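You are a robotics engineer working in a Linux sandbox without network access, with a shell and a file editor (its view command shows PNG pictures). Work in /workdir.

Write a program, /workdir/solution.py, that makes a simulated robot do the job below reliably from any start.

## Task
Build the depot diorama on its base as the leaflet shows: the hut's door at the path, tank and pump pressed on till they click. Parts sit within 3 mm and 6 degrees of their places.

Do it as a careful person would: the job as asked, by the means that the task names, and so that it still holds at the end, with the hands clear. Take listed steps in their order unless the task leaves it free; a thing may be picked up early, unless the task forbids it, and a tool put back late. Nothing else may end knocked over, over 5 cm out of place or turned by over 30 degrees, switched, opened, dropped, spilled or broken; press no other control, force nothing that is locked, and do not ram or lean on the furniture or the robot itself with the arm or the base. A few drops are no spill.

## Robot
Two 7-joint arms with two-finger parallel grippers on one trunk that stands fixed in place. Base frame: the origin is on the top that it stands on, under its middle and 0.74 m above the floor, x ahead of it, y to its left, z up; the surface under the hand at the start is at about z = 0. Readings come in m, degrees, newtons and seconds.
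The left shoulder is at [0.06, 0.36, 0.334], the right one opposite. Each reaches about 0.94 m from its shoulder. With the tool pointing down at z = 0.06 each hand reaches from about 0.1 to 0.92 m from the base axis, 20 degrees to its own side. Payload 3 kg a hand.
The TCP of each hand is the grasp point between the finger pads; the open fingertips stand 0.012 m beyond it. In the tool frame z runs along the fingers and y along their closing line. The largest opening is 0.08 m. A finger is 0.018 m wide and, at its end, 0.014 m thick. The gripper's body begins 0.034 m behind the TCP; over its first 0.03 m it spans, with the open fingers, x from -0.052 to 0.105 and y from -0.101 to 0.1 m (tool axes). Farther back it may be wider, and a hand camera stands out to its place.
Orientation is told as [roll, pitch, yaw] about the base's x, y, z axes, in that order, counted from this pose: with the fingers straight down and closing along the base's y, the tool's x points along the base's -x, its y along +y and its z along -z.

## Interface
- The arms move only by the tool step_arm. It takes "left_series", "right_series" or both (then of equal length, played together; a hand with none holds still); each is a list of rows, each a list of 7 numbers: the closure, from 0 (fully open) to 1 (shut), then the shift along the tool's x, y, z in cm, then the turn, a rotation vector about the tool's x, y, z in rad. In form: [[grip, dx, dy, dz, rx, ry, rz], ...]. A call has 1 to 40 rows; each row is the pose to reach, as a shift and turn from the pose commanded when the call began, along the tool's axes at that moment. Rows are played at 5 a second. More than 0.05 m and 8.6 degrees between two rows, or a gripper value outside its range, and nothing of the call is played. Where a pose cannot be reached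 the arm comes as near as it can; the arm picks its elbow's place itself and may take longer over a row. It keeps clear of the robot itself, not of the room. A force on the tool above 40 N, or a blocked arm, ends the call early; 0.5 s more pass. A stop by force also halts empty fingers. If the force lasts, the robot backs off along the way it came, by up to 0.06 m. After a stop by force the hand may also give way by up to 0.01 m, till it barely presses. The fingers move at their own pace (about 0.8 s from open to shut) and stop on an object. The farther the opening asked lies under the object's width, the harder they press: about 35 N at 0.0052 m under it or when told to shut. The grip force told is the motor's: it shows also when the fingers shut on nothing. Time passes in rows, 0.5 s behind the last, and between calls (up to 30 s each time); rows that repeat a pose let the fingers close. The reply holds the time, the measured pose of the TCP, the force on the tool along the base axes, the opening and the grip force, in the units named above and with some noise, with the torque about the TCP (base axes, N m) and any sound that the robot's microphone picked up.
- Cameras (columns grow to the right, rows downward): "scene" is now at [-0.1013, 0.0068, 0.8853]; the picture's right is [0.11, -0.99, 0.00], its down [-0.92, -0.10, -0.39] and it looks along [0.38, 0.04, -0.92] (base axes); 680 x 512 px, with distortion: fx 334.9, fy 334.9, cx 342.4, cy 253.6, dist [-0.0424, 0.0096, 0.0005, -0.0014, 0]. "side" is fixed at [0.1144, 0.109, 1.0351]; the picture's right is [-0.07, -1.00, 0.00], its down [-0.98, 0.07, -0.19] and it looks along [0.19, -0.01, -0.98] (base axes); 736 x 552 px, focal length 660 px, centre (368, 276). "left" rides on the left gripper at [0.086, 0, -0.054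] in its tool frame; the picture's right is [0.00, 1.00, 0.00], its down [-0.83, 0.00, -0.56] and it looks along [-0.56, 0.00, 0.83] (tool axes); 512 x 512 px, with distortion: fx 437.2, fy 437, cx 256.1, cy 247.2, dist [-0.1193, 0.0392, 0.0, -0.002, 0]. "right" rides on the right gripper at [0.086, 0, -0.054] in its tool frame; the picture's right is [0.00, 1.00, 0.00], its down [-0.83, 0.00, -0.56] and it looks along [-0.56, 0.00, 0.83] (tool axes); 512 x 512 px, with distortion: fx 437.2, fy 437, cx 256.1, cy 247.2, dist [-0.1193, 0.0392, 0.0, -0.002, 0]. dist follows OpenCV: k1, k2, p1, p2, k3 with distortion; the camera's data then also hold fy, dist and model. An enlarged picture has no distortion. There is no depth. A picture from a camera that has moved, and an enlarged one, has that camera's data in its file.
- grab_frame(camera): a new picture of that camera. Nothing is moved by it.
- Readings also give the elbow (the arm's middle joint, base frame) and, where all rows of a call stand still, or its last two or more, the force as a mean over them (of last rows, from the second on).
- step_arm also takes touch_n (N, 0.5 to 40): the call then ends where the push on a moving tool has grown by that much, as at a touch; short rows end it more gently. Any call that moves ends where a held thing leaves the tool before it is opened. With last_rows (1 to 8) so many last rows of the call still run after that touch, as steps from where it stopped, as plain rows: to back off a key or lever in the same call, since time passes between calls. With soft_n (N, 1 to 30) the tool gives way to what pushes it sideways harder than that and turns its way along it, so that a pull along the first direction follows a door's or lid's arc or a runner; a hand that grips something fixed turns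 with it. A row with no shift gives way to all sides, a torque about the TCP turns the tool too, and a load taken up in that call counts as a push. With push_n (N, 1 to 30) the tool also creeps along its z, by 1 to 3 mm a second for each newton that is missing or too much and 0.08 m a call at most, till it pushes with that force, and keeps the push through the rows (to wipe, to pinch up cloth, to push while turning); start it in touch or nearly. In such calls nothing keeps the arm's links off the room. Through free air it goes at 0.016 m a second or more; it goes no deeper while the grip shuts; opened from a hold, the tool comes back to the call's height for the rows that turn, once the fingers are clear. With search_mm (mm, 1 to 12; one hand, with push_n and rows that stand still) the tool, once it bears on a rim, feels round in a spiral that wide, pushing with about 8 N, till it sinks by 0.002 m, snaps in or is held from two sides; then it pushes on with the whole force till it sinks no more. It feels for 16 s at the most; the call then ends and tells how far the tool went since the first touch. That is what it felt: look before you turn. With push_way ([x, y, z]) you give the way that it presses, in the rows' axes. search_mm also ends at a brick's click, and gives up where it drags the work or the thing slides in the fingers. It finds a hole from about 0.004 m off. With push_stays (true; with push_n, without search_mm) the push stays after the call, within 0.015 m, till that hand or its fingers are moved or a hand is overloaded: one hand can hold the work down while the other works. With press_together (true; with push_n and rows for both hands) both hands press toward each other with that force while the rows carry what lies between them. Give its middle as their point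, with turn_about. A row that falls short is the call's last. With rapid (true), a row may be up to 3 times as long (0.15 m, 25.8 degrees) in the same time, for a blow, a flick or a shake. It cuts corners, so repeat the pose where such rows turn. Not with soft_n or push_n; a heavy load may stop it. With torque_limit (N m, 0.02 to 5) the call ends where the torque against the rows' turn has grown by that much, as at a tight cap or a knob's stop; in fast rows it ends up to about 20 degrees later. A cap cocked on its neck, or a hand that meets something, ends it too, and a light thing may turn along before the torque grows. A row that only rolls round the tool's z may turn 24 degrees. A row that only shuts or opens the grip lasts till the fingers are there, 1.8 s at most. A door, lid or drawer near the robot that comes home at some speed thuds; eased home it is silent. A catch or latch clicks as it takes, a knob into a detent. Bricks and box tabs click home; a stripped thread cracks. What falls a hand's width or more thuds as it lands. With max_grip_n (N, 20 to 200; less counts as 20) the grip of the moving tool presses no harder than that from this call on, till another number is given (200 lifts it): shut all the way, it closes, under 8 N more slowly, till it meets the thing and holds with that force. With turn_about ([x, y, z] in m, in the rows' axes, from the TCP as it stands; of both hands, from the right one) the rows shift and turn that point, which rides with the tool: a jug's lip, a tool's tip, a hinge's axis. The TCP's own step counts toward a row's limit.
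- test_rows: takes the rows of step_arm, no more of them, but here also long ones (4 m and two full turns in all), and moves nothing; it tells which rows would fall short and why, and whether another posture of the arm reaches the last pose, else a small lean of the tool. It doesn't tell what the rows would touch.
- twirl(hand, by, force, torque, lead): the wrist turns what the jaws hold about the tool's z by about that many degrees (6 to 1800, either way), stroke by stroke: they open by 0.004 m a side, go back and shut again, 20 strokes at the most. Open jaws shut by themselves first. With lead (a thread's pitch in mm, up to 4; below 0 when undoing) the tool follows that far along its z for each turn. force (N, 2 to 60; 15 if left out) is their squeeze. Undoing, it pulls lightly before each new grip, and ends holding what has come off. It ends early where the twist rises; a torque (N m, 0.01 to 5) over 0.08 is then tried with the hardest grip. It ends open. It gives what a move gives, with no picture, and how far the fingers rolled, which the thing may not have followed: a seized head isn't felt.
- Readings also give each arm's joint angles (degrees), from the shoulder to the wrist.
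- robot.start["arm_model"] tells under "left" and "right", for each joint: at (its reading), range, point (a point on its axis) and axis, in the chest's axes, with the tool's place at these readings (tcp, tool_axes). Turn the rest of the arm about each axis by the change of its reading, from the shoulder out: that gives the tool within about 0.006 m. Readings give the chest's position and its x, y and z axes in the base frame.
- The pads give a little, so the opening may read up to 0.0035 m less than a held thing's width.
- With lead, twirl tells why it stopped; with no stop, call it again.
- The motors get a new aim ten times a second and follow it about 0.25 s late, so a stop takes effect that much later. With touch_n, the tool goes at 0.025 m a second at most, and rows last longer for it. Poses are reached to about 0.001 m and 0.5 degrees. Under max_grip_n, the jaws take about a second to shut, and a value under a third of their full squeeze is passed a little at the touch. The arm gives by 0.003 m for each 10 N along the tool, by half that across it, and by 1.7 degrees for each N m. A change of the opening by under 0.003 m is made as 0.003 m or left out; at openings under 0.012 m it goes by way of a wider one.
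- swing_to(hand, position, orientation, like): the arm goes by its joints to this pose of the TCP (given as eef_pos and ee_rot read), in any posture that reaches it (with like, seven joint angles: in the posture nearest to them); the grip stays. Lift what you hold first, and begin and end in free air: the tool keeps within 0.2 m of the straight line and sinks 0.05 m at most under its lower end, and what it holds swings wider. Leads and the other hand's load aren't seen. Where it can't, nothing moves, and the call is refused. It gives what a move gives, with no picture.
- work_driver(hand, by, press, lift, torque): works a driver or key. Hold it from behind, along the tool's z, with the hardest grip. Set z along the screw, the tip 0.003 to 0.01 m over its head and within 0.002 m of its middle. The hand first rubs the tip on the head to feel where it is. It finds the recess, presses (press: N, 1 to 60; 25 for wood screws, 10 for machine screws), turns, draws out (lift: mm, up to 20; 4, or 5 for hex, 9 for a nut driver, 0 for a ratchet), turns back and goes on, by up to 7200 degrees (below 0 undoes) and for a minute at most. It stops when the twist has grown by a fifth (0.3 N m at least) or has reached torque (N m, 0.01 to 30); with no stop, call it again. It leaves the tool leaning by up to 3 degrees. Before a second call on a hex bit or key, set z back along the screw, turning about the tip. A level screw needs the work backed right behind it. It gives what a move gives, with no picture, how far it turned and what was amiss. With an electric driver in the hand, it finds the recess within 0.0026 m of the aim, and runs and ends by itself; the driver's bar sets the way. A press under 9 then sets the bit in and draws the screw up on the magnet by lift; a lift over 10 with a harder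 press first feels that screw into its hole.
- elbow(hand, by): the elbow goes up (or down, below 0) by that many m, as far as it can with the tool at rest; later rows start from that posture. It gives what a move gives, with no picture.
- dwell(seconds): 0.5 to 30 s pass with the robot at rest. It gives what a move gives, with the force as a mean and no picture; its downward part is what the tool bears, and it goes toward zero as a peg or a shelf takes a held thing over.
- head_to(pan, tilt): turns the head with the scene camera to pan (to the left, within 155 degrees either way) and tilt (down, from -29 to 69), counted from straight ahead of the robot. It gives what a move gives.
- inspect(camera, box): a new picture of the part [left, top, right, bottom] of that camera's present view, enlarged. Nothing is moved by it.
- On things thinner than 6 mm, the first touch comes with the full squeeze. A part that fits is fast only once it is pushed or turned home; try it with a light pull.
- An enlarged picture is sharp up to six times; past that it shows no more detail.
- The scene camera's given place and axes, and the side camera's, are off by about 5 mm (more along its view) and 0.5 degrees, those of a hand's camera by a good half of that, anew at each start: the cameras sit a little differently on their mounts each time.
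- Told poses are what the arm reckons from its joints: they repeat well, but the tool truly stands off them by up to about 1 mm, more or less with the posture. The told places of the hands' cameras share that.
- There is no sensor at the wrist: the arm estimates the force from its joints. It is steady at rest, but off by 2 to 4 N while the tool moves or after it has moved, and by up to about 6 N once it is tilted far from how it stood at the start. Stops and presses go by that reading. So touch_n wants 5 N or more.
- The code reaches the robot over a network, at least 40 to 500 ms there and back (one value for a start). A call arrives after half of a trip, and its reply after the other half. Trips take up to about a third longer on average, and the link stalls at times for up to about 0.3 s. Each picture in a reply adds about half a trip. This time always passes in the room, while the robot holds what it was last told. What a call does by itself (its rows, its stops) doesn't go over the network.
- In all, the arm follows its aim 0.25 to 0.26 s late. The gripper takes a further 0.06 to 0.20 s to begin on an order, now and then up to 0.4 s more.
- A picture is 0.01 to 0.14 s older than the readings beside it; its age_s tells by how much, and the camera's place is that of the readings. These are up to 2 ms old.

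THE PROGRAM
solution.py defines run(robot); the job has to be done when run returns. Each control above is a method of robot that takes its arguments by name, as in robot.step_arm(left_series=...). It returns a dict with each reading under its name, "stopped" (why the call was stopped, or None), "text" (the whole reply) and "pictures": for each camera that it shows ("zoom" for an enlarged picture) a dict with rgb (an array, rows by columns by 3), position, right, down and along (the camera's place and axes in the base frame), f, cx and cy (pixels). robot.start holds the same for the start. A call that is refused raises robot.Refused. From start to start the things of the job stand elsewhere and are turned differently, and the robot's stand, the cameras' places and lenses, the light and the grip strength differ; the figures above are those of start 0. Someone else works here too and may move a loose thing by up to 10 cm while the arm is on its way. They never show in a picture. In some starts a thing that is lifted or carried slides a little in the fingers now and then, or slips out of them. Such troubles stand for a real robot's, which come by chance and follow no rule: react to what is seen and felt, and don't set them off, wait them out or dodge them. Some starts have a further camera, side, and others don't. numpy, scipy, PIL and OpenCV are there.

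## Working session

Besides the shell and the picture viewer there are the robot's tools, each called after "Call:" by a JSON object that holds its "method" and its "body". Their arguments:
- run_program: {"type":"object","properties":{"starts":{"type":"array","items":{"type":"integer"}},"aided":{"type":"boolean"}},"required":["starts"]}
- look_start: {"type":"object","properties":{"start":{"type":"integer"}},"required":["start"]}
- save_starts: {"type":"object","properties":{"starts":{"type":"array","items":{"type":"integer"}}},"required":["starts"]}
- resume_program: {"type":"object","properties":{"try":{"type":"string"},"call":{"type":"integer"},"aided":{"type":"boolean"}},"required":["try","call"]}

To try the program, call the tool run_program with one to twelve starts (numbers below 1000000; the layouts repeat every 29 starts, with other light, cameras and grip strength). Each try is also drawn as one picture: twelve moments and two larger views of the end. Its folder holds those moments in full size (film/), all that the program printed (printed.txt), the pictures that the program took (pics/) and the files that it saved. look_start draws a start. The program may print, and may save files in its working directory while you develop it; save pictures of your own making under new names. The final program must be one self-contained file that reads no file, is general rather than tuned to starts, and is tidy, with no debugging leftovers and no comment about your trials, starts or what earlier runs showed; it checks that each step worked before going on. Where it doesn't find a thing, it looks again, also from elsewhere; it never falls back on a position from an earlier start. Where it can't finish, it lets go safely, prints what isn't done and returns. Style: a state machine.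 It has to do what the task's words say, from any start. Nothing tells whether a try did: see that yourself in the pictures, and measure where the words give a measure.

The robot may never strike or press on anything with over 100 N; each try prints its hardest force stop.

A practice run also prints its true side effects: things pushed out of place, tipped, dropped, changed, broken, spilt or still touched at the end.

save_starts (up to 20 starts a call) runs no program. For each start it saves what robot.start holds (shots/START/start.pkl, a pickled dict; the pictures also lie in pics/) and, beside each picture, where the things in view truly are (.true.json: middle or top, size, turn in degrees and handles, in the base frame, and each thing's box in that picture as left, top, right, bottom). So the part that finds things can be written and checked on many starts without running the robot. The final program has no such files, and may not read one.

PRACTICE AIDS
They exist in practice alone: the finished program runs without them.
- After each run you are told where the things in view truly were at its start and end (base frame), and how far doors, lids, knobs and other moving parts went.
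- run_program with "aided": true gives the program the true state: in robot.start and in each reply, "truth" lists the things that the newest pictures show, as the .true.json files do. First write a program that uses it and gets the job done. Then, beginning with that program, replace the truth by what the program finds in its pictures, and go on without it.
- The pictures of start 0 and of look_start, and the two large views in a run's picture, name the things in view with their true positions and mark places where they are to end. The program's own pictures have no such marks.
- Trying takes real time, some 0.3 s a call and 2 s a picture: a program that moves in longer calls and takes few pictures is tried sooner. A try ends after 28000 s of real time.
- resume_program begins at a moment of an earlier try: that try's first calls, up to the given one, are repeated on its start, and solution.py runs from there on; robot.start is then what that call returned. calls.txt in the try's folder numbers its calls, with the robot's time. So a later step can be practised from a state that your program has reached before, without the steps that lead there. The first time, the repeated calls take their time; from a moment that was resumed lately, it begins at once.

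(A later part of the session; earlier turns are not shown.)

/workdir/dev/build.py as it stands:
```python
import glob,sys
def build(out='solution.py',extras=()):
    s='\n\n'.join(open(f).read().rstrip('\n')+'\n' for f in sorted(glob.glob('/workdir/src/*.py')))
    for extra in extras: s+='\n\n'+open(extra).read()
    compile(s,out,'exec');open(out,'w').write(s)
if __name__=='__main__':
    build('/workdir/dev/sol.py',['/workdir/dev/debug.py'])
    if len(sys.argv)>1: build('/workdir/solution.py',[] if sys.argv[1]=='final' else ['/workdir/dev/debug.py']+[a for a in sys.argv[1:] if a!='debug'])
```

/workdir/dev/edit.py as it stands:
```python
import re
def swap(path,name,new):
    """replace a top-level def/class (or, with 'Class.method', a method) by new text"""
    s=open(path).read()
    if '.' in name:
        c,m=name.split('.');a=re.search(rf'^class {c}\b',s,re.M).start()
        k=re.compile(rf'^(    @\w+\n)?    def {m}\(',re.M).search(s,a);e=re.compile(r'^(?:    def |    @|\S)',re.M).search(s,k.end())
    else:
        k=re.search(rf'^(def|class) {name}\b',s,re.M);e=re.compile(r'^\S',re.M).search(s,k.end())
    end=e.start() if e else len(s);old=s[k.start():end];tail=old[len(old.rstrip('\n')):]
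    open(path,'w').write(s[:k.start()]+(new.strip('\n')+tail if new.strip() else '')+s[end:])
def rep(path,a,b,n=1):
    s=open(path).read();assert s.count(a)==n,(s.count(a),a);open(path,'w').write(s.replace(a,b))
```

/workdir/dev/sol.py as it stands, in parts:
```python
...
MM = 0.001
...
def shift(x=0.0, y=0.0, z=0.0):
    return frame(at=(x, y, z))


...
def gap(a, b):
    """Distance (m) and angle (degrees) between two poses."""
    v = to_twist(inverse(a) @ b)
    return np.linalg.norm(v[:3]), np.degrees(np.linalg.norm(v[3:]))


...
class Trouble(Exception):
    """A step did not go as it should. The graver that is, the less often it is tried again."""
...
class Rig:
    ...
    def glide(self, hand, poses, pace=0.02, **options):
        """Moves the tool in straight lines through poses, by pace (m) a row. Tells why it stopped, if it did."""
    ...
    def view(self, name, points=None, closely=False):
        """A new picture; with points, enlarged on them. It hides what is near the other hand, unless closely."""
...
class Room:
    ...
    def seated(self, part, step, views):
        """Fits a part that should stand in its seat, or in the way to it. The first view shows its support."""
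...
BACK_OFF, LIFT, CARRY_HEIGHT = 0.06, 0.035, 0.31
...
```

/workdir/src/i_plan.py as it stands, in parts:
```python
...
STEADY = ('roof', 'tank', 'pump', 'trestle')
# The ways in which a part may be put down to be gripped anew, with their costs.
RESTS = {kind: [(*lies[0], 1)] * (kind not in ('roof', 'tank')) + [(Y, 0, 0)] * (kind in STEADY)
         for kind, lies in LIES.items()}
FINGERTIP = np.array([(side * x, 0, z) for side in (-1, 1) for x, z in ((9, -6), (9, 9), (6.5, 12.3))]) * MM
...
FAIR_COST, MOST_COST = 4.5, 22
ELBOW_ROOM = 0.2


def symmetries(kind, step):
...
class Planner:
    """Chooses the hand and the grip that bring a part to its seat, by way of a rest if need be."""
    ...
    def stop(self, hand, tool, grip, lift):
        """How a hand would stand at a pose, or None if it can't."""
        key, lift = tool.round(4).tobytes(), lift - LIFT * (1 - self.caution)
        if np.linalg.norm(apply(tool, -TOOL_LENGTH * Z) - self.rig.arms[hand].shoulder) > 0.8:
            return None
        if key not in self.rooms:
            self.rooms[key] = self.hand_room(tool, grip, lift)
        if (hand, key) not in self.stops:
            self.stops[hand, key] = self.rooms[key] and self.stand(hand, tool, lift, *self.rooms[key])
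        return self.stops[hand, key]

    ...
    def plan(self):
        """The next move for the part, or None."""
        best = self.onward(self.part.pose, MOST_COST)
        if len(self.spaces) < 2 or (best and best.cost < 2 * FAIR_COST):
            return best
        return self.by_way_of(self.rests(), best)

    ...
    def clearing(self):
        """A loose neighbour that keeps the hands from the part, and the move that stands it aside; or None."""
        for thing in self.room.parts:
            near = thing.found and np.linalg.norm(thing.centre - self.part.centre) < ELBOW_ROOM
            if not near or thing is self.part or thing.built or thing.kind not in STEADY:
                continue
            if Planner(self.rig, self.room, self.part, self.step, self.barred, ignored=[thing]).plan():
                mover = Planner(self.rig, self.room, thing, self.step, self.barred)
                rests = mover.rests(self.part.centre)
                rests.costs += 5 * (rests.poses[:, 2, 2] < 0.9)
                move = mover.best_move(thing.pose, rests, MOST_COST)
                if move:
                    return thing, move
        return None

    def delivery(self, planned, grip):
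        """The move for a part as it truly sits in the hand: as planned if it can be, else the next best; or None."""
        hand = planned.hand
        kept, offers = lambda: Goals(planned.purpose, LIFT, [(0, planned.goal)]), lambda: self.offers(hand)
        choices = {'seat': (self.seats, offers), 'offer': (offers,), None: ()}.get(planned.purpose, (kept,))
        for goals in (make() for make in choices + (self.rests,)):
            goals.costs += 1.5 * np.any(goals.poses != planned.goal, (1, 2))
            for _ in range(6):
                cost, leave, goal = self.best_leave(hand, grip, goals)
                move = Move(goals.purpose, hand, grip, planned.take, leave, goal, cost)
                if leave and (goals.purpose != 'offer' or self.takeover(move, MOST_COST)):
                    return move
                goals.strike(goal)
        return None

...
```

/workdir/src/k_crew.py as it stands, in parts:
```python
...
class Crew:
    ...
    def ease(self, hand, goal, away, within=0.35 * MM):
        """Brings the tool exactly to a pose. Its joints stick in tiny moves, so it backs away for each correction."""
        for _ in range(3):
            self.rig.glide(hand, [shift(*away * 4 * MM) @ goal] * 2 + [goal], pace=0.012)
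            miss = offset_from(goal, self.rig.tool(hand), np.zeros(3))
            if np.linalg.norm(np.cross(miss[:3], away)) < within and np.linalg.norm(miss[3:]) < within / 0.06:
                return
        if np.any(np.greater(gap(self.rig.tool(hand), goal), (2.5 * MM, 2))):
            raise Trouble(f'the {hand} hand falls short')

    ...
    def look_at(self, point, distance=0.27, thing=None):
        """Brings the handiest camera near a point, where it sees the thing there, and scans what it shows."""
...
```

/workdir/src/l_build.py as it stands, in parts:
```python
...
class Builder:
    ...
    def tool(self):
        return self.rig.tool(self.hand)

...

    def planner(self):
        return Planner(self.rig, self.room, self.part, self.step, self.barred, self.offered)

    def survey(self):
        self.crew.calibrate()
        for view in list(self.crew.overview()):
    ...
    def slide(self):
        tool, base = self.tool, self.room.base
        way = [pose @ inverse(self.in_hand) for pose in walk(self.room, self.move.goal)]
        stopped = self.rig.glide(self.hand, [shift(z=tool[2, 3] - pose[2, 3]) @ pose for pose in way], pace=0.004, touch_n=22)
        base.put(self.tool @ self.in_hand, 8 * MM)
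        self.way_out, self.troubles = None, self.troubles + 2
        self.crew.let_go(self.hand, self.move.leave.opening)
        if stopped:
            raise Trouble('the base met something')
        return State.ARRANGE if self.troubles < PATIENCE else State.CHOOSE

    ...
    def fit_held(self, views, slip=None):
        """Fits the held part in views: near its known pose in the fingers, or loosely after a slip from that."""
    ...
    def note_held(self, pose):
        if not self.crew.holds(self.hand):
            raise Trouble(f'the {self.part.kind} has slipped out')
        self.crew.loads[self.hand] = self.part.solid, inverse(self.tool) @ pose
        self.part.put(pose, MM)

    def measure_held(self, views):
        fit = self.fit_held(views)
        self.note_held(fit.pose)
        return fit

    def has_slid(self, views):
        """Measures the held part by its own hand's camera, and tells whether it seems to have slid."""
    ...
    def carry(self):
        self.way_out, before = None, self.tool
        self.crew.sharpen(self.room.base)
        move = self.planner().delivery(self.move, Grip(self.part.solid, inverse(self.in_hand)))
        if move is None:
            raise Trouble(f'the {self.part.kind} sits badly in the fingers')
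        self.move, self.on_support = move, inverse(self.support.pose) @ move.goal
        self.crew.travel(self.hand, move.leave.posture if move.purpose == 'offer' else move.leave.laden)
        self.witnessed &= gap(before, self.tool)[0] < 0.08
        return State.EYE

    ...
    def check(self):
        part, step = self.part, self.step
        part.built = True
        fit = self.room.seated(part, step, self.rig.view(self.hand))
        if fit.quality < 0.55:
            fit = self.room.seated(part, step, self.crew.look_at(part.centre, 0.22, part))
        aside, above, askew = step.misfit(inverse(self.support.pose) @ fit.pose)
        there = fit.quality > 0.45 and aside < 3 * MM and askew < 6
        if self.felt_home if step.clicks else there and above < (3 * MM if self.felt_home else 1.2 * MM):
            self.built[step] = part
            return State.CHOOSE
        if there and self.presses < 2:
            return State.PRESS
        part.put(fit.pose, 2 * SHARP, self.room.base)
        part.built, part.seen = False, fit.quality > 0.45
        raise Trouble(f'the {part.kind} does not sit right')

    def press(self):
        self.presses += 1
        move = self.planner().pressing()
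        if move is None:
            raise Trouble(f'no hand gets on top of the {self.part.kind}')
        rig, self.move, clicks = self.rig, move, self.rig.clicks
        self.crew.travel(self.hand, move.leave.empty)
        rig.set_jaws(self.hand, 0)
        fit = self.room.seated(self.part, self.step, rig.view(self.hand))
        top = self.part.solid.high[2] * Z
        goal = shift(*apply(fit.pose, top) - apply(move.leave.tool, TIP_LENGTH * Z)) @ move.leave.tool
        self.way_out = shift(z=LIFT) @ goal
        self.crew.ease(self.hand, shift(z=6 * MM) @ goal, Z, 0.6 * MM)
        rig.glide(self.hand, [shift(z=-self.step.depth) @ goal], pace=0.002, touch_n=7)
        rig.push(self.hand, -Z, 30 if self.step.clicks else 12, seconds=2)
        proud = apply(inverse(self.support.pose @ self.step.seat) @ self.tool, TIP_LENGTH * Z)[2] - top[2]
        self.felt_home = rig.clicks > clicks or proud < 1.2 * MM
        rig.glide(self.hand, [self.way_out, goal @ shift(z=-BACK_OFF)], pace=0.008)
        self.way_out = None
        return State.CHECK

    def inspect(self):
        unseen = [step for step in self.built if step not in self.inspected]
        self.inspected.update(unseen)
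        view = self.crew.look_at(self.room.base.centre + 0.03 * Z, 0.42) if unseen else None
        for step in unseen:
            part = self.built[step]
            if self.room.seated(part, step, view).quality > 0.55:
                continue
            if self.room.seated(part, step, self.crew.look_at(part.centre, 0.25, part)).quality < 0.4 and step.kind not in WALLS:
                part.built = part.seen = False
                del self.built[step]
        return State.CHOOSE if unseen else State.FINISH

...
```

```bash
cd /workdir; cp -r src bak/src_019b; cat > dev/tmp0.py <<'EOF'
from edit import *
L='/workdir/src/l_build.py';P='/workdir/src/i_plan.py';K='/workdir/src/k_crew.py'
rep(L,"self.room.seated(part, step, self.rig.view(self.hand))","self.room.seated(part, step, [self.rig.view(self.hand)])")
rep(L,"self.room.seated(part, step, self.crew.look_at(part.centre, 0.22, part))","self.room.seated(part, step, [self.crew.look_at(part.centre, 0.22, part)])")
rep(L,"self.room.seated(self.part, self.step, rig.view(self.hand))","self.room.seated(self.part, self.step, [rig.view(self.hand)])")
rep(L,"self.room.seated(part, step, view).quality","self.room.seated(part, step, [view]).quality")
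rep(L,"self.room.seated(part, step, self.crew.look_at(part.centre, 0.25, part))","self.room.seated(part, step, [self.crew.look_at(part.centre, 0.25, part)])")
swap(L,'Builder.planner','''
    def planner(self):
        caution = CAUTIONS[self.troubles >= 3]
        return Planner(self.rig, self.room, self.part, self.step, self.barred, self.offered, caution=caution)
''')
rep(L,"sits badly in the fingers')","sits badly in the fingers', gravity=3)")
rep(L,"pace=0.004, touch_n=22)","pace=0.004, touch_n=30)")
rep(P,"ELBOW_ROOM = 0.2\n","ELBOW_ROOM = 0.2\nCAUTIONS = (1, 0.75, 0.5)\n")
rep(P,"""+ [(Y, 0, 0)] * (kind in STEADY)
""","""+ [(Y, 0, 0 if kind in STEADY else 10)]
""")
rep(P,"key, lift = tool.round(4).tobytes(), lift - LIFT * (1 - self.caution)","key, lift = (tool.round(4).tobytes(), self.caution), lift - LIFT * (1 - self.caution)")
rep(P,"""        for goals in (make() for make in choices + (self.rests,)):
""","""        for make, caution in itertools.product(choices + (self.rests,), CAUTIONS):
            goals, self.caution = make(), caution
""")
rep(P,"self.barred, ignored=[thing]).plan():","self.barred, None, [thing], self.caution).plan():")
rep(P,"mover = Planner(self.rig, self.room, thing, self.step, self.barred)","mover = Planner(self.rig, self.room, thing, self.step, self.barred, caution=self.caution)")
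rep(K,"""            self.rig.glide(hand, [shift(*away * 4 * MM) @ goal] * 2 + [goal], pace=0.012)
""","""            stopped = self.rig.glide(hand, [shift(*away * 4 * MM) @ goal] * 2 + [goal], pace=0.012, touch_n=9)
            if stopped:
                raise Trouble(f'the {hand} hand was stopped on its way')
""")
EOF
python3 dev/tmp0.py; cat dev/worlds.py; cat dev/lg.py; cat dev/f.sh
```

```text
"""Rooms for the 29 layouts from the saved truth (planner tests)."""
from viz import *
import types
TRUTH=pickle.load(open('/workdir/dev/truth0.pkl','rb'))
def true_pose(t,az=0):
    R=turn(Z,t['yaw'])
    if t.get('tilt',0)>15: R=turn(Z,t['yaw']+az)@turn(Y,t['tilt'])
    return frame(at=t['centre'])@R@shift(0,0,-t['size'][2]/2)
EXTRA={11:('roof',None),18:('roof',None),12:('leaflet',None)}
def world(s):
    st=pickle.load(open(f'/workdir/shots/{s}/start.pkl','rb'));rig=Rig(types.SimpleNamespace(start=st));room=Room(rig.arms)
    T=[t for t in TRUTH[s] if t['name'] in KIND];P={}
    for t in T: P.setdefault(KIND[t['name']],[]).append(t)
    def board(name,a,b):
        h=HOLDERS[name];u=np.subtract(P[h[a][0]][0]['centre'],np.mean([t['centre'] for t in P[h[b][0]]],0));hb=np.mean([x[1:] for x in h if x[0]==h[b][0]],0);v=np.subtract(h[a][1:],hb)
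        R=turn(Z,np.degrees(np.arctan2(u[1],u[0])-np.arctan2(v[1],v[0])));c=P[h[a][0]][0]['centre']
        return shift(c[0],c[1])@R@shift(-h[a][1]*MM,-h[a][2]*MM)
    room.things[1].put(board('yard board',0,1),MM);room.things[2].put(board('hut board',0,2),MM)
    for th in room.things:
        if th.seen: continue
        if P.get(th.kind):
            t=P[th.kind].pop();best=None
            for az in ((95,275) if th.kind=='pipe' else (0,90,180,270)):
                p=true_pose(t,az);pts=apply(p,th.solid.skin[::7])
                d=min([.002]+[o.solid.distance(apply(inverse(o.pose),pts[pts[:,2]>.012])).min(initial=1) for o in room.things if o.seen]) if t.get('tilt',0)>15 and (pts[:,2]>.012).any() else 0
                if best is None or d>best[0]+.001: best=d,p
            p=best[1]
            if th.kind not in FIXTURES: o=apply(p,th.solid.outer);p=shift(z=(room.level(o)-o[:,2]).max())@p
            if th.kind=='leaflet' and abs(t['yaw']+90)>45: p=p@turn(Z,-90 if abs(t['yaw'])<45 else 180)
            th.put(p,MM)
            if s==0 and th.kind=='pipe': th.put(pickle.load(open('/workdir/dev/W0.pkl','rb'))['pipe'],MM)
        else:
            fits=pickle.load(open('/workdir/dev/det.pkl','rb'))[s];p=[f[2] for f in fits if f[0]==th.kind][0]
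            o=apply(p,th.solid.outer);th.put(shift(z=((room.level(o) if th.kind=='roof' else 0)-o[:,2]).max())@p,MM)
    return rig,room
def lean(T): return f"{angle_between(T[:3,2],-Z)*(1 if T[2,0]>=0 else -1):.0f}"
if __name__=='__main__':
    for s in map(int,sys.argv[1:]) if sys.argv[1:] else range(29):
        rig,room=world(s);line=f'{s}:';t0=time.time();tr=0;at=dict(PARK);nl=0;hands=''
        p=handier_base(rig,room,room.base.pose)
        if p is not None:
            m=Planner(rig,room,room.base,None,[]).best_move(room.base.pose,Goals('seat',LIFT,[(0,p)]),MOST_COST)
            line+=f' SLIDE {twist(inverse(room.base.pose)@p)} {m and round(m.cost,1)} {time.time()-t0:.0f}s;';room.base.put(p,MM)
        for step in STEPS:
            part=room.loose(step.kind);seat=room.named(step.support).pose@step.seat
            offer=None
            for n in range(4):
                t1=time.time();pl=Planner(rig,room,part,step,[],offer);m=pl.plan();t1=time.time()-t1
                if m is None and not offer and (c:=pl.clearing()): line+=f' CLEAR {c[0].kind} {c[1].cost:.1f};';c[0].put(c[1].goal,MM);continue
                if m is None: line+=f' {step.kind} NONE';break
                hands+=m.hand[0]
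                if m.cost>3.5 or m.purpose!='seat' or t1>8 or n: line+=f' {step.kind[:5]}{dict(seat="",rest="*",offer=">")[m.purpose]} {m.cost:.1f} {lean(m.take.tool)}/{lean(m.leave.tool)} w{m.grip.width*1000:.0f}{f" {t1:.0f}s" if t1>8 else ""};'
                t1=time.time();rival=offer.leave.posture if offer else PARK[other(m.hand)];full=Space(rig,m.hand,Obstacles(room),rival);at[other(m.hand)]=PARK[other(m.hand)]
                sp=Space(rig,m.hand,Obstacles(room,[part]),PARK[other(m.hand)])
                jobs=[(full,at[m.hand],m.take.empty,load_balls(m.take.opening)),(sp,m.take.laden,m.leave.laden,load_balls(m.grip.width,part.solid,inverse(m.grip.pose)))]
                if offer: jobs.append((Space(rig,offer.hand,Obstacles(room),m.take.posture),offer.leave.empty,PARK[offer.hand],load_balls(.03)))
                for k,(S,a,b,l) in enumerate(jobs):
                    r=S.route(a,b,l)
                    if r is None: line+=f' NOROUTE({step.kind},{k})'
                    else: nl+=sum(len(S.legs(p,q)) for p,q in zip(r,r[1:]))
                at[m.hand]=m.leave.empty;tr+=time.time()-t1
                part.put(m.goal,MM);offer=m if m.purpose=='offer' else None
                if m.purpose=='seat': break
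            part.put(seat,MM);part.built=True
        print(line,hands,f'legs {nl} {time.time()-t0:.0f}s (route {tr:.0f})',flush=True)
"""python3 dev/lg.py RUN [a-b] : short log (states, troubles) or the full log of states a..b"""
import sys,re,glob
def rundir(r): return glob.glob(f'/workdir/runs/*{r}')[-1] if 'start' in r else sorted(glob.glob(f'/workdir/runs/*_start{r}'))[-1]
L=open(rundir(sys.argv[1])+'/log.txt').read().split('\n')
def tidy(l):
    l=re.sub(r'''"(left|right) joints allow[^\]]*\],? ?''','',l).replace("{'taken': ''}",'').replace('{}','');l=re.sub(r' +',' ',l).replace('[ ','[').replace(' ]',']');return l[:int(260)]
if len(sys.argv)>2:
    for rg in sys.argv[2:]:
        a,b=map(int,(rg+'-'+rg).split('-')[:2]);n=0
        for l in L:
            m=re.match(r'\[(\d+)\]',l);n=int(m[1]) if m else n
            if a<=n<=b and 'grab_frame' not in l: print(tidy(l))
else:
    out='';n=0
    for l in L:
        m=re.match(r'\[(\d+)\] (\w+) (.*) call=(\d+) t=(\d+)',l)
        if m:
            n=m[1]
            if m[2]=='LOCATE' and last=='CHOOSE' or m[2] in('INSPECT','FINISH'): out+=f'\n[{n}] t={m[5]} {m[3] or m[2]}:'
            if m[2] in('PRESS','REST','OFFER','SLIDE'): out+=f' {m[2]}[{n}]'
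            last=m[2]
        elif l.startswith('!!'): out+=f" ![{n}]{l.split(': ',1)[-1][:60]}"
        elif l.startswith('    witness'): out+=f' W[{n}]'+tidy(l.split('foot')[1]).strip()
        elif 'REFUSED' in l: out+=f' R[{n}]'
        elif 'search_mm' in l: out+=' S'
        elif 'click' in l: out+=' click'
        elif l.startswith('    shortfall'): out+=' sf'+l.split()[1]
        elif l.startswith('    move') and last=='PLAN': w=l.split();out+=f' {w[2][0]}{w[4]}/{w[6]}'
        elif l.startswith('    on seat') and last=='CHECK': out+=' '+tidy(l.split('deg')[1]).replace('True','').replace('False','unfelt')
        elif 'Error' in l: out+='\n'+l
    print(out)
python3 /workdir/dev/lg.py "$@" | grep -v "swing_to [lr] [^s]*$" | sed 's/ T\[[^]]*\]//; s/step_arm //; s/ rows[0-9]*//; s/ in row [0-9]* ([a-z]* hand)//' | cut -c1-${W:-150}
```

```bash
cd /workdir; grep -n -A12 "AIM" runs/019_start14/log.txt | grep step_arm | head -30 | cut -c1-170
```

```text
147-  34 step_arm  l [443.19 235.51 122.92] F[-0.3  1.7  0. ] o4.9 rows4 T[-0.26 -0.09  0.02]  
152-  36 step_arm  l [442.2  235.27 117.48] F[-0.9  1.4 -0.6] o4.9 rows3 T[-0.14 -0.18  0.06]  
153-  37 step_arm  l [442.8  235.47 116.38] F[-1.3  0.6 -1. ] o4.9 rows3 T[-0.09 -0.14 -0.1 ]  
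155-  38 step_arm {'touch_n': 6} l [443.1  235.17 112.58] F[-1.1  0.4 -0.7] o4.9 rows6 T[-0.06 -0.06 -0.12] stopped in row 5 (left hand): touch 
156-  39 step_arm {'push_n': 12, 'search_mm': 2} l [442.5  234.27  70.08] F[0.8 0.6 1.5] o4.9 rows5 T[0.02 0.05 0.29] stopped in row 5 (left hand): it sank and bears agai
157-  40 step_arm {'touch_n': 10} l [442.5  234.17  70.08] F[0.8 0.3 1.4] o4.9 rows2 T[-0.1   0.03  0.23] stopped in row 2 (left hand): touch 
158-  41 step_arm {'push_n': 12} l [442.5  234.17  70.08] F[-1.7  0.7  9.2] o4.9 rows5 T[0.26 0.09 0.35]  
288-  71 step_arm  r [403.48 281.32 119.13] F[-0.4 -0.8 -0.1] o4.9 rows5 T[-0.05 -0.03 -0.02]  
299-  74 step_arm  r [402.67 281.13 114.01] F[ 0.7 -0.5  1.7] o4.9 rows3 T[0.02 0.23 0.08]  
359-  103 step_arm  l [415.   182.54 121.37] F[ 0.1 -1.2  1.9] o4.9 rows4 T[ 0.17 -0.08  0.06]  
370-  106 step_arm  l [416.56 182.94 116.33] F[-1.  -1.3  2.7] o4.9 rows3 T[ 0.03 -0.08 -0.01]  
429-  135 step_arm  r [374.58 226.73 120.35] F[-1.5  0.5  1.1] o4.9 rows5 T[-0.09 -0.16  0.04]  
430-  136 step_arm  r [375.19 227.93 120.55] F[0.6 0.3 0.3] o4.9 rows3 T[-0.01  0.07 -0.11]  
496-  164 step_arm  r [410.18 231.63 134.94] F[-1.5  0.  -0.4] o21.5 rows4 T[-0.01 -0.16 -0.18]  
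506-  166 step_arm  r [410.09 232.53 130.34] F[ 0.1  0.  -0.8] o21.5 rows3 T[-0.01 -0.05 -0.15]  
507-  167 step_arm  r [409.29 231.03 130.15] F[0.4 0.9 0.2] o21.5 rows3 T[-0.13 -0.07 -0.13]  
677-  222 step_arm  r [409.64 231.69 167.68] F[-1.1  0.6 -0.1] o14.6 rows4 T[-0.05 -0.12  0.04]  
683-  225 step_arm  r [409.15 231.21 161.92] F[-1.1  0.8  0.8] o14.6 rows3 T[-0.01 -0.1   0.09]  
684-  226 step_arm  r [409.65 231.61 161.92] F[-1.4  0.2  1. ] o14.6 rows3 T[ 0.12 -0.1   0.06]  
685-  227 step_arm  r [409.45 231.71 162.22] F[-1.1 -0.4 -1.9] o14.6 rows3 T[-0.04 -0.34 -0.02]  
687-  228 step_arm {'touch_n': 6} r [409.75 232.01 153.22] F[-0.5 -1.   0.9] o14.6 rows7 T[ 0.05 -0.13 -0.02]  
688-  229 step_arm {'touch_n': 10} r [409.75 232.11 142.42] F[-1.1  0.5 -0.9] o14.6 rows4 T[-0.11 -0.25 -0.04]  
738-  243 step_arm  r [409.77 231.87 165.46] F[0.  0.  0.7] o14.6 rows4 T[ 0.07 -0.17  0.03]  
744-  246 step_arm  r [410.22 232.68 160.47] F[-0.7 -0.2 -1. ] o14.6 rows3 T[ 0.07 -0.15 -0.1 ]  
745-  247 step_arm  r [410.42 231.08 160.97] F[-1.   0.7  1. ] o14.6 rows3 T[ 0.   -0.45 -0.02]  
746-  248 step_arm  r [409.92 232.08 160.17] F[-1.3 -0.6  1. ] o14.4 rows3 T[ 0.05 -0.5  -0.07]  
748-  249 step_arm {'touch_n': 6} r [409.92 231.78 150.87] F[-0.4  0.   1.5] o14.4 rows7 T[ 0.03 -0.33  0.  ]  
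749-  250 step_arm {'touch_n': 10} r [410.92 232.18 142.17] F[-0.3 -0.2  4.5] o14.6 rows4 T[-0.04 -0.23  0.18]  
808-  272 step_arm  r [438.77 108.72 112.69] F[-0.5  0.1  0.2] o45.2 rows4 T[-0.06 -0.01  0.09]  
809-  273 step_arm  r [437.67 109.32 112.69] F[-0.8  0.6 -0.9] o45.2 rows3 T[-0.13 -0.15  0.01]  
```

```bash
cd /workdir; cat > dev/tmp0.py <<'EOF'
from edit import *
L='/workdir/src/l_build.py'
rep(L,"""        fit = self.fit_held(views)
        self.note_held(fit.pose)
        return fit
""","""        fit = self.fit_held(views)
        self.doubted |= gap(fit.pose, self.tool @ self.in_hand)[0] > 1.2 * MM
        self.note_held(fit.pose)
        return fit
""")
EOF
python3 dev/tmp0.py; python3 dev/build.py; python3 dev/lint.py; cd dev; (timeout 560 python3 worlds.py $(seq 0 2 28) > /tmp/w0.txt 2>&1 &  timeout 560 python3 worlds.py $(seq 1 2 27) > /tmp/w1.txt 2>&1; wait); cat /tmp/w0.txt /tmp/w1.txt | sort -n | cut -c1-330
```

```text
unused globals ['_']
unused attrs []
long lines 12 of 2671
0: pipe> 5.2 -24/-45 w10 8s; pipe 1.8 45/0 w17; pump> 8.7 37/53 w21; pump 2.5 50/-30 w19; lrlrrrlrllrlrrr legs 103 28s (route 2)
1: end w 5.5 30/30 w5; pipe 4.3 -18/67 w17; pump> 4.5 9/-38 w18; pump 3.5 67/23 w19; llllllrrrlrrrr legs 107 30s (route 3)
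2: pipe> 8.3 20/30 w10; pipe 3.6 75/-0 w17; pump> 5.5 1/-45 w18; pump 3.3 -52/-8 w19; lllllrlrlrlrrrr legs 95 23s (route 1)
3: pipe 3.6 -25/60 w17; lrlrrrllllrlr legs 87 11s (route 1)
4: pipe 4.1 -18/67 w17; pump> 4.2 6/66 w18; pump 2.9 -47/-15 w19; lrrrrllllrrrll legs 92 16s (route 2)
5: pipe 3.8 -18/67 w17; pump> 13.9 18/-38 w19 11s; pump 3.8 75/30 w19; llllllrrrlrlll legs 103 35s (route 3)
6: pipe> 5.9 28/38 w10; pipe 3.1 -82/-8 w17; pump* 4.4 10/9 w19 9s; pump> 5.5 9/-38 w18; pump 4.4 -52/-8 w19; fence 5.4 38/38 w6; lllllrlrrrrlrlrr legs 108 38s (route 2)
7: roof 5.1 53/53 w22; pipe 3.6 40/-45 w17; pump> 4.8 10/-38 w18; pump 3.0 67/23 w19; rrrrlrrllrrlrr legs 99 22s (route 2)
8: pipe 3.6 40/-45 w17; lrrrrrrlllrll legs 91 11s (route 2)
9: pipe 4.3 18/-67 w17; pump> 5.2 35/-50 w18 9s; pump 2.6 42/30 w19; lrrrrrllrlrrlr legs 92 21s (route 2)
10: pipe> 2.6 3/-38 w10; pipe 1.8 45/-0 w17; pump> 3.6 9/-38 w18; pump 2.5 60/15 w19; lrrrrrllrlrrlrr legs 103 24s (route 2)
11: SLIDE [-20.14  32.23   0.  ]mm [ 0.  0. 20.]deg 0.8 53s; roof 3.9 43/45 w22; pipe 3.7 -18/67 w17; pump> 4.4 18/-38 w21; pump 1.6 -52/-8 w19; llllllrrlrrrrr legs 101 67s (route 2)
12: pipe 3.6 33/-53 w17; trest 4.4 8/8 w46; tank 4.2 45/45 w46; pump> 4.4 -22/-38 w21; pump 2.0 -56/30 w19; fence 6.3 -15/-15 w74; fence 5.9 30/30 w5; llllllllrlllll legs 117 33s (route 2)
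13: door  4.3 15/15 w5; roof 4.6 53/53 w22; CLEAR trestle 2.0; pipe 7.8 -25/60 w17; fence 4.3 23/23 w6; fence 3.9 45/45 w6; lllllrrrrrrrl legs 100 28s (route 2)
14: pipe> 7.0 20/30 w10; pipe 3.9 95/38 w17; pump> 5.1 18/-54 w19 8s; pump 2.7 -60/-15 w19; lrlrrlrrllrlrlr legs 107 30s (route 2)
15: roof 4.0 -8/-8 w22; pipe 6.2 33/-53 w17; pump> 4.6 1/-45 w18; pump 2.2 -45/0 w19; lrlrlrllrllrlr legs 106 18s (route 2)
16: pump> 5.1 2/-15 w21; pump 2.5 68/-8 w19; lrlrrlrlrlrrlr legs 98 19s (route 1)
17: pipe> 2.8 3/-38 w10; pipe 1.8 45/-0 w17; pump> 5.8 31/-15 w21; pump 3.8 75/30 w19; lllllrlrrrlrrrr legs 102 23s (route 1)
18: roof 3.7 52/53 w22; pipe 4.1 40/-45 w17; pump> 6.4 42/-8 w21; pump 3.4 75/30 w19; llllllrllrrrrr legs 94 20s (route 1)
19: pump> 5.0 1/-45 w18; pump 2.1 -52/-8 w19; lrlrrrllrlrlll legs 99 18s (route 2)
20: pipe> 8.1 20/73 w10; pipe 1.6 -45/0 w17; trest> 3.6 -10/-30 w40; trest 1.6 60/-15 w46; pump> 6.2 22/-30 w19; pump 3.3 67/23 w19; rrrrlrllrlrlrllr legs 113 25s (route 2)
21: pipe 3.6 -25/60 w17; pump> 7.8 25/38 w21 24s; pump 2.5 62/-15 w19; lrrrlrlrrlrlll legs 99 35s (route 2)
22: pump> 5.2 1/-38 w18; pump 3.5 67/23 w19; lrlrrrrllrlrll legs 102 15s (route 2)
23: pipe> 4.8 -5/-45 w10; pipe 1.5 45/-0 w17; pump> 4.8 9/-38 w18; pump 2.5 -52/-8 w19; lrlrlrlrlrllrlr legs 107 18s (route 1)
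24: roof 3.5 53/53 w22; pump* 3.9 15/1 w51 15s; pump> 4.3 1/-15 w18; pump 3.3 -82/-8 w19; lrlrlrrlllrlrrr legs 101 36s (route 2)
25: SLIDE [-14.85  34.98   0.  ]mm [0. 0. 0.]deg 1.0 36s; pipe> 8.5 35/45 w10; pipe 2.6 75/-0 w17; trest> 5.6 -6/-82 w40; trest 1.3 -45/30 w46; pump> 6.6 18/-38 w19 10s; pump 3.7 67/23 w19; fence 4.7 53/53 w6; lllllrlrlllrrlrl legs 109 65s (route 3)
26: SLIDE [ 7.25 37.3   0.  ]mm [  0.   0. -10.]deg 1.0 48s; pipe> 3.3 10/-30 w10; pipe 2.2 53/8 w17; pump> 5.3 2/-45 w18; pump 4.2 60/15 w19; fence 3.7 8/8 w6; lllllrlrrrlrlrr legs 96 68s (route 2)
27: roof 3.9 -8/-8 w22; pump> 6.2 17/-38 w18; pump 3.9 52/8 w19; fence 5.8 8/8 w74; fence 5.5 38/38 w6; llllllllrlrllr legs 111 25s (route 2)
28: pump 7.4 -29/67 w19; lrlrrrllrlrlr legs 88 11s (route 1)
```

```bash
cd /workdir; python3 dev/build.py debug
```

```text
(no output)
```

Call:
{"method": "run_program", "body": {"starts": [11,12,13,2,4,6]}}

```text
start 11: the program ran to its end; ended at 1581 s after 851 calls; force stops 0; side effects: none; picture: runs/020_start11/film.png
truly, at the start (base frame, m): diorama base middle [0.27, 0.298, 0.034], turned -92.0 degrees; door wall middle [0.298, 0.592, 0.036], turned -88.0 degrees; window wall middle [0.402, 0.596, 0.036], turned -88.0 degrees; end wall middle [0.246, 0.59, 0.036], turned -88.0 degrees; end wall middle [0.35, 0.594, 0.036], turned -88.0 degrees; stove pipe middle [0.195, -0.133, 0.006], turned -169.0 degrees; tower trestle middle [0.108, 0.088, 0.048], turned 99.0 degrees; telegraph pole middle [0.447, 0.107, 0.078], turned -85.0 degrees; fir tree middle [0.458, -0.017, 0.071], turned 19.0 degrees; picket fence middle [0.205, 0.072, 0.033], turned -85.0 degrees; picket fence middle [0.265, 0.077, 0.033], turned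 -85.0 degrees; water tank middle [0.325, -0.027, 0.029], turned 179.0 degrees; fuel pump middle [0.225, -0.039, 0.017], turned 108.0 degrees; diorama leaflet middle [0.567, 0.377, 0.133], turned -85.0 degrees; hut parts board middle [0.276, 0.591, 0.011], turned -88.0 degrees; yard parts board middle [0.33, 0.045, 0.012], turned -85.0 degrees
truly, at the end (base frame, m): diorama base middle [0.294, 0.315, 0.034], turned -72.0 degrees; door wall middle [0.283, 0.377, 0.052], turned -72.0 degrees; window wall middle [0.434, 0.95, 0.003], turned -110.0 degrees; end wall middle [0.3, 0.435, 0.052], turned -162.0 degrees; end wall middle [0.331, 0.34, 0.052], turned -162.0 degrees; stove pipe middle [0.195, -0.133, 0.006], turned -169.0 degrees; tower trestle middle [0.366, 0.274, 0.058], turned 18.0 degrees; telegraph pole middle [0.226, 0.415, 0.08], turned -71.0 degrees; fir tree middle [0.32, 0.215, 0.073], turned 149.0 degrees; picket fence middle [0.217, 0.288, 0.035], turned -72.0 degrees; picket fence middle [0.244, 0.203, 0.035], turned -72.0 degrees; water tank middle [0.366, 0.274, 0.115], turned 62.0 degrees; fuel pump middle [0.276, 0.28, 0.05], turned 15.0 degrees
Could not bring it to its goal: stopped (left hand): the held thing left the tool; the commanded pose is now the measured one.
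Could not see the part and the base from near by: the window wall is not where it was seen.
Could not see the part and the base from near by: the window wall is nowhere to be seen.
Could not see the part and the base from near by: the window wall is nowhere to be seen.
Could not see the part and the base from near by: the window wall is not where it was seen.
Could not see the part and the base from near by: the window wall is not where it was seen.
Could not see the part and the base from near by: the window wall is nowhere to be seen.
Could not see the part and the base from near by: the window wall is nowhere to be seen.
Not done: window wall, roof, pipe.

start 12: the program ran to its end; ended at 1335 s after 630 calls; force stops 0; side effects: none; picture: runs/020_start12/film.png
truly, at the start (base frame, m): diorama base middle [0.229, 0.581, 0.034], turned -162.0 degrees; door wall middle [0.324, 0.836, 0.036], turned -87.0 degrees; window wall middle [0.427, 0.842, 0.036], turned -87.0 degrees; end wall middle [0.272, 0.833, 0.036], turned -87.0 degrees; end wall middle [0.375, 0.839, 0.036], turned -87.0 degrees; hut roof middle [0.111, 0.87, 0.028], turned 61.0 degrees; stove pipe middle [0.239, 0.134, 0.006], turned -76.0 degrees; tower trestle middle [0.471, 0.174, 0.048], turned -60.0 degrees; telegraph pole middle [0.467, 0.364, 0.078], turned -86.0 degrees; fir tree middle [0.434, 0.266, 0.071], turned -86.0 degrees; picket fence middle [0.224, 0.332, 0.033], turned -86.0 degrees; picket fence middle [0.284, 0.337, 0.033], turned -86.0 degrees; water tank middle [0.346, 0.275, 0.029], turned 74.0 degrees; fuel pump middle [0.115, 0.243, 0.009], turned 128.0 degrees; nose case middle [0.462, 0.007, 0.024], turned -86.0 degrees; engine cylinder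 middle [0.457, -0.089, 0.024], turned -86.0 degrees
truly, at the end (base frame, m): diorama base middle [0.229, 0.581, 0.034], turned -162.0 degrees; door wall middle [0.291, 0.592, 0.052], turned -162.0 degrees; window wall middle [0.312, 0.528, 0.052], turned -162.0 degrees; end wall middle [0.349, 0.576, 0.052], turned -72.0 degrees; end wall middle [0.254, 0.545, 0.052], turned 108.0 degrees; hut roof middle [0.302, 0.56, 0.097], turned 18.0 degrees; stove pipe middle [0.302, 0.56, 0.128], turned -75.0 degrees; tower trestle middle [0.188, 0.508, 0.058], turned -162.0 degrees; telegraph pole middle [0.329, 0.649, 0.08], turned -162.0 degrees; fir tree middle [0.129, 0.554, 0.073], turned 29.0 degrees; picket fence middle [0.202, 0.659, 0.035], turned 18.0 degrees; picket fence middle [0.116, 0.63, 0.035], turned 18.0 degrees; water tank middle [0.188, 0.508, 0.115], turned -132.0 degrees; fuel pump middle [0.194, 0.599, 0.05], turned -74.0 degrees
Could not bring it to its goal: the pump sits badly in the fingers.
Could not bring it to its goal: the pump sits badly in the fingers.
Could not bring it to its goal: the pump sits badly in the fingers.
Could not bring it to its goal: the pump sits badly in the fingers.
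Could not go to the part and check that it is still there: there is no room at the pump.
Could not go to the part and check that it is still there: there is no room at the pump.
Could not go to the part and check that it is still there: there is no room at the pump.
Could not go to the part and check that it is still there: there is no room at the pump.
The diorama is built.

start 13: the program ran to its end; ended at 826 s after 488 calls; force stops 0; side effects: none; picture: runs/020_start13/film.png
truly, at the start (base frame, m): diorama base middle [0.298, 0.296, 0.034], turned -89.0 degrees; door wall middle [0.273, 0.576, 0.036], turned -82.0 degrees; window wall middle [0.376, 0.59, 0.036], turned -82.0 degrees; end wall middle [0.222, 0.569, 0.036], turned -82.0 degrees; end wall middle [0.325, 0.583, 0.036], turned -82.0 degrees; hut roof middle [0.13, 0.515, 0.032], turned -70.0 degrees; stove pipe middle [0.086, 0.225, 0.006], turned 128.0 degrees; tower trestle middle [0.044, 0.119, 0.048], turned 54.0 degrees; telegraph pole middle [0.447, 0.105, 0.078], turned -84.0 degrees; fir tree middle [0.552, 0.056, 0.063], turned 136.0 degrees; picket fence middle [0.206, 0.067, 0.033], turned -84.0 degrees; picket fence middle [0.266, 0.073, 0.033], turned -84.0 degrees; water tank middle [0.338, -0.022, 0.029], turned 161.0 degrees; fuel pump middle [0.275, -0.017, 0.034], turned -84.0 degrees; diorama leaflet middle [0.573, 0.358, 0.133], turned -84.0 degrees; yard parts board middle [0.331, 0.041, 0.012], turned -84.0 degrees
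truly, at the end (base frame, m): diorama base middle [0.298, 0.296, 0.034], turned -89.0 degrees; door wall middle [0.305, 0.359, 0.052], turned -89.0 degrees; window wall middle [0.373, 0.36, 0.052], turned -89.0 degrees; end wall middle [0.338, 0.409, 0.052], turned -179.0 degrees; end wall middle [0.34, 0.31, 0.052], turned -179.0 degrees; hut roof middle [0.338, 0.359, 0.097], turned 91.0 degrees; stove pipe middle [0.338, 0.359, 0.128], turned 14.0 degrees; tower trestle middle [0.356, 0.236, 0.058], turned -89.0 degrees; telegraph pole middle [0.262, 0.412, 0.08], turned 91.0 degrees; fir tree middle [0.295, 0.192, 0.073], turned 96.0 degrees; picket fence middle [0.217, 0.293, 0.035], turned -89.0 degrees; picket fence middle [0.219, 0.202, 0.035], turned -89.0 degrees; water tank middle [0.356, 0.236, 0.115], turned -70.0 degrees; fuel pump middle [0.271, 0.268, 0.05], turned -134.0 degrees
Could not go to the part and check that it is still there: the pipe has been moved.
The diorama is built.

start 2: the program ran to its end; ended at 1255 s after 660 calls; force stops 0; side effects: none; picture: runs/020_start2/film.png
truly, at the start (base frame, m): diorama base middle [0.394, 0.287, 0.034], turned -90.0 degrees; door wall middle [0.357, 0.549, 0.036], turned -94.0 degrees; window wall middle [0.461, 0.541, 0.036], turned -94.0 degrees; end wall middle [0.305, 0.553, 0.036], turned -94.0 degrees; end wall middle [0.409, 0.545, 0.036], turned -94.0 degrees; hut roof middle [0.215, 0.516, 0.032], turned -19.0 degrees; stove pipe middle [0.24, 0.272, 0.007], turned 45.0 degrees; tower trestle middle [0.177, 0.185, 0.048], turned 174.0 degrees; telegraph pole middle [0.474, 0.079, 0.078], turned -94.0 degrees; fir tree middle [0.553, -0.051, 0.063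], turned 58.0 degrees; picket fence middle [0.229, 0.082, 0.033], turned -94.0 degrees; picket fence middle [0.289, 0.078, 0.033], turned -94.0 degrees; water tank middle [0.349, 0.001, 0.029], turned -99.0 degrees; fuel pump middle [0.129, 0.008, 0.009], turned -164.0 degrees; diorama leaflet middle [0.632, 0.281, 0.133], turned -94.0 degrees; hut parts board middle [0.335, 0.551, 0.011], turned -94.0 degrees
truly, at the end (base frame, m): diorama base middle [0.394, 0.287, 0.034], turned -90.0 degrees; door wall middle [0.402, 0.349, 0.052], turned 90.0 degrees; window wall middle [0.47, 0.349, 0.052], turned -90.0 degrees; end wall middle [0.436, 0.399, 0.052], turned 180.0 degrees; end wall middle [0.436, 0.299, 0.052], turned 180.0 degrees; hut roof middle [0.436, 0.348, 0.097], turned 90.0 degrees; stove pipe middle [0.436, 0.348, 0.128], turned -140.0 degrees; tower trestle middle [0.45, 0.225, 0.058], turned 90.0 degrees; telegraph pole middle [0.36, 0.403, 0.08], turned -90.0 degrees; fir tree middle [0.387, 0.183, 0.073], turned 57.0 degrees; picket fence middle [0.312, 0.285, 0.035], turned -90.0 degrees; picket fence middle [0.312, 0.195, 0.035], turned -90.0 degrees; water tank middle [0.45, 0.225, 0.115], turned -150.0 degrees; fuel pump middle [0.366, 0.259, 0.05], turned 10.0 degrees
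Could not bring it to its goal: there is no clear way for the left arm.
Could not bring it to its goal: there is no clear way for the left arm.
Could not bring it to its goal: there is no clear way for the left arm.
Could not bring it to its goal: there is no clear way for the left arm.
Could not bring it to its goal: there is no clear way for the left arm.
Could not bring it to its goal: there is no clear way for the left arm.
Could not bring it to its goal: there is no clear way for the left arm.
Could not bring it to its goal: there is no clear way for the left arm.
Could not go to the part and check that it is still there: the pole has been moved.
Could not see from the side how it sits in the fingers: there is no clear way for the left arm.
Could not see from the side how it sits in the fingers: there is no clear way for the left arm.
Could not see from the side how it sits in the fingers: there is no clear way for the left arm.
Could not see from the side how it sits in the fingers: there is no clear way for the left arm.
Could not see from the side how it sits in the fingers: there is no clear way for the left arm.
Could not see from the side how it sits in the fingers: there is no clear way for the left arm.
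Could not see from the side how it sits in the fingers: there is no clear way for the left arm.
Could not see from the side how it sits in the fingers: there is no clear way for the left arm.
Could not go to the part and check that it is still there: there is no room at the pump.
Could not go to the part and check that it is still there: there is no room at the pump.
Could not go to the part and check that it is still there: there is no room at the pump.
Could not go to the part and check that it is still there: there is no room at the pump.
Could not go to the part and check that it is still there: the pole has been moved.
The diorama is built.

start 4: the program ran to its end; ended at 931 s after 578 calls; force stops 0; side effects: none; picture: runs/020_start4/film.png
truly, at the start (base frame, m): diorama base middle [0.357, 0.032, 0.034], turned -92.0 degrees; door wall middle [0.343, 0.321, 0.036], turned -98.0 degrees; window wall middle [0.446, 0.307, 0.036], turned -98.0 degrees; end wall middle [0.292, 0.328, 0.036], turned -98.0 degrees; end wall middle [0.395, 0.314, 0.036], turned -98.0 degrees; hut roof middle [0.134, 0.059, 0.024], turned 97.0 degrees; stove pipe middle [0.101, -0.225, 0.006], turned -30.0 degrees; tower trestle middle [0.391, -0.364, 0.048], turned 80.0 degrees; telegraph pole middle [0.478, -0.186, 0.078], turned -94.0 degrees; fir tree middle [0.574, -0.339, 0.063], turned -179.0 degrees; picket fence middle [0.234, -0.181, 0.033], turned -94.0 degrees; picket fence middle [0.294, -0.186, 0.033], turned -94.0 degrees; water tank middle [0.408, -0.213, 0.029], turned -66.0 degrees; fuel pump middle [0.269, -0.266, 0.017], turned 122.0 degrees; diorama leaflet middle [0.638, 0.016, 0.133], turned -94.0 degrees; nose case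 middle [0.422, -0.537, 0.024], turned -94.0 degrees
truly, at the end (base frame, m): diorama base middle [0.357, 0.032, 0.034], turned -92.0 degrees; door wall middle [0.367, 0.094, 0.052], turned -92.0 degrees; window wall middle [0.442, 0.084, 0.071], turned 123.0 degrees; end wall middle [0.403, 0.143, 0.052], turned 178.0 degrees; end wall middle [0.4, 0.043, 0.052], turned 178.0 degrees; hut roof middle [0.402, 0.093, 0.097], turned 88.0 degrees; stove pipe middle [0.402, 0.093, 0.128], turned 105.0 degrees; tower trestle middle [0.412, -0.032, 0.058], turned 178.0 degrees; telegraph pole middle [0.327, 0.148, 0.08], turned -92.0 degrees; fir tree middle [0.348, -0.072, 0.073], turned 49.0 degrees; picket fence middle [0.276, 0.032, 0.035], turned -92.0 degrees; picket fence middle [0.273, -0.058, 0.035], turned -92.0 degrees; water tank middle [0.412, -0.032, 0.115], turned -66.0 degrees; fuel pump middle [0.329, 0.004, 0.05], turned 96.0 degrees
Could not bring it to its goal: stopped (left hand): the held thing left the tool; the commanded pose is now the measured one.
Could not choose the hand and the grip: no grip on the window wall has room.
Could not choose the hand and the grip: no grip on the window wall has room.
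Could not choose the hand and the grip: no grip on the window wall has room.
Could not line it up with its seat: the right hand was stopped on its way.
Could not line it up with its seat: the right hand was stopped on its way.
Could not line it up with its seat: the right hand was stopped on its way.
The diorama is built.

start 6: the program ran to its end; ended at 899 s after 529 calls; force stops 0; side effects: none; picture: runs/020_start6/film.png
truly, at the start (base frame, m): diorama base middle [0.365, 0.435, 0.034], turned -96.0 degrees; door wall middle [0.426, 0.68, 0.036], turned -94.0 degrees; window wall middle [0.53, 0.672, 0.036], turned -94.0 degrees; end wall middle [0.374, 0.684, 0.036], turned -94.0 degrees; end wall middle [0.478, 0.676, 0.036], turned -94.0 degrees; hut roof middle [0.162, 0.657, 0.024], turned 175.0 degrees; stove pipe middle [0.096, 0.171, 0.006], turned 81.0 degrees; tower trestle middle [0.33, 0.019, 0.048], turned -35.0 degrees; telegraph pole middle [0.496, 0.201, 0.078], turned -95.0 degrees; fir tree middle [0.447, 0.003, 0.063], turned -7.0 degrees; picket fence middle [0.252, 0.207, 0.033], turned -95.0 degrees; picket fence middle [0.312, 0.202, 0.033], turned -95.0 degrees; water tank middle [0.442, 0.188, 0.029], turned 71.0 degrees; fuel pump middle [0.28, 0.164, 0.017], turned -90.0 degrees; nose case middle [0.436, -0.155, 0.024], turned -95.0 degrees; diorama leaflet middle [0.667, 0.394, 0.133], turned -94.0 degrees
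truly, at the end (base frame, m): diorama base middle [0.365, 0.434, 0.034], turned -96.0 degrees; door wall middle [0.38, 0.495, 0.052], turned -96.0 degrees; window wall middle [0.447, 0.488, 0.052], turned 84.0 degrees; end wall middle [0.419, 0.541, 0.052], turned 174.0 degrees; end wall middle [0.408, 0.442, 0.052], turned 174.0 degrees; hut roof middle [0.414, 0.491, 0.097], turned -96.0 degrees; stove pipe middle [0.414, 0.491, 0.128], turned -94.0 degrees; tower trestle middle [0.414, 0.367, 0.058], turned 84.0 degrees; telegraph pole middle [0.344, 0.554, 0.08], turned 84.0 degrees; fir tree middle [0.348, 0.332, 0.073], turned 11.0 degrees; picket fence middle [0.283, 0.441, 0.035], turned -96.0 degrees; picket fence middle [0.274, 0.352, 0.035], turned -96.0 degrees; water tank middle [0.414, 0.367, 0.115], turned -116.0 degrees; fuel pump middle [0.334, 0.41, 0.05], turned 122.0 degrees
Could not go to the part and check that it is still there: the roof has been moved.
Could not go to the part and check that it is still there: there is no room at the pump.
The diorama is built.
```

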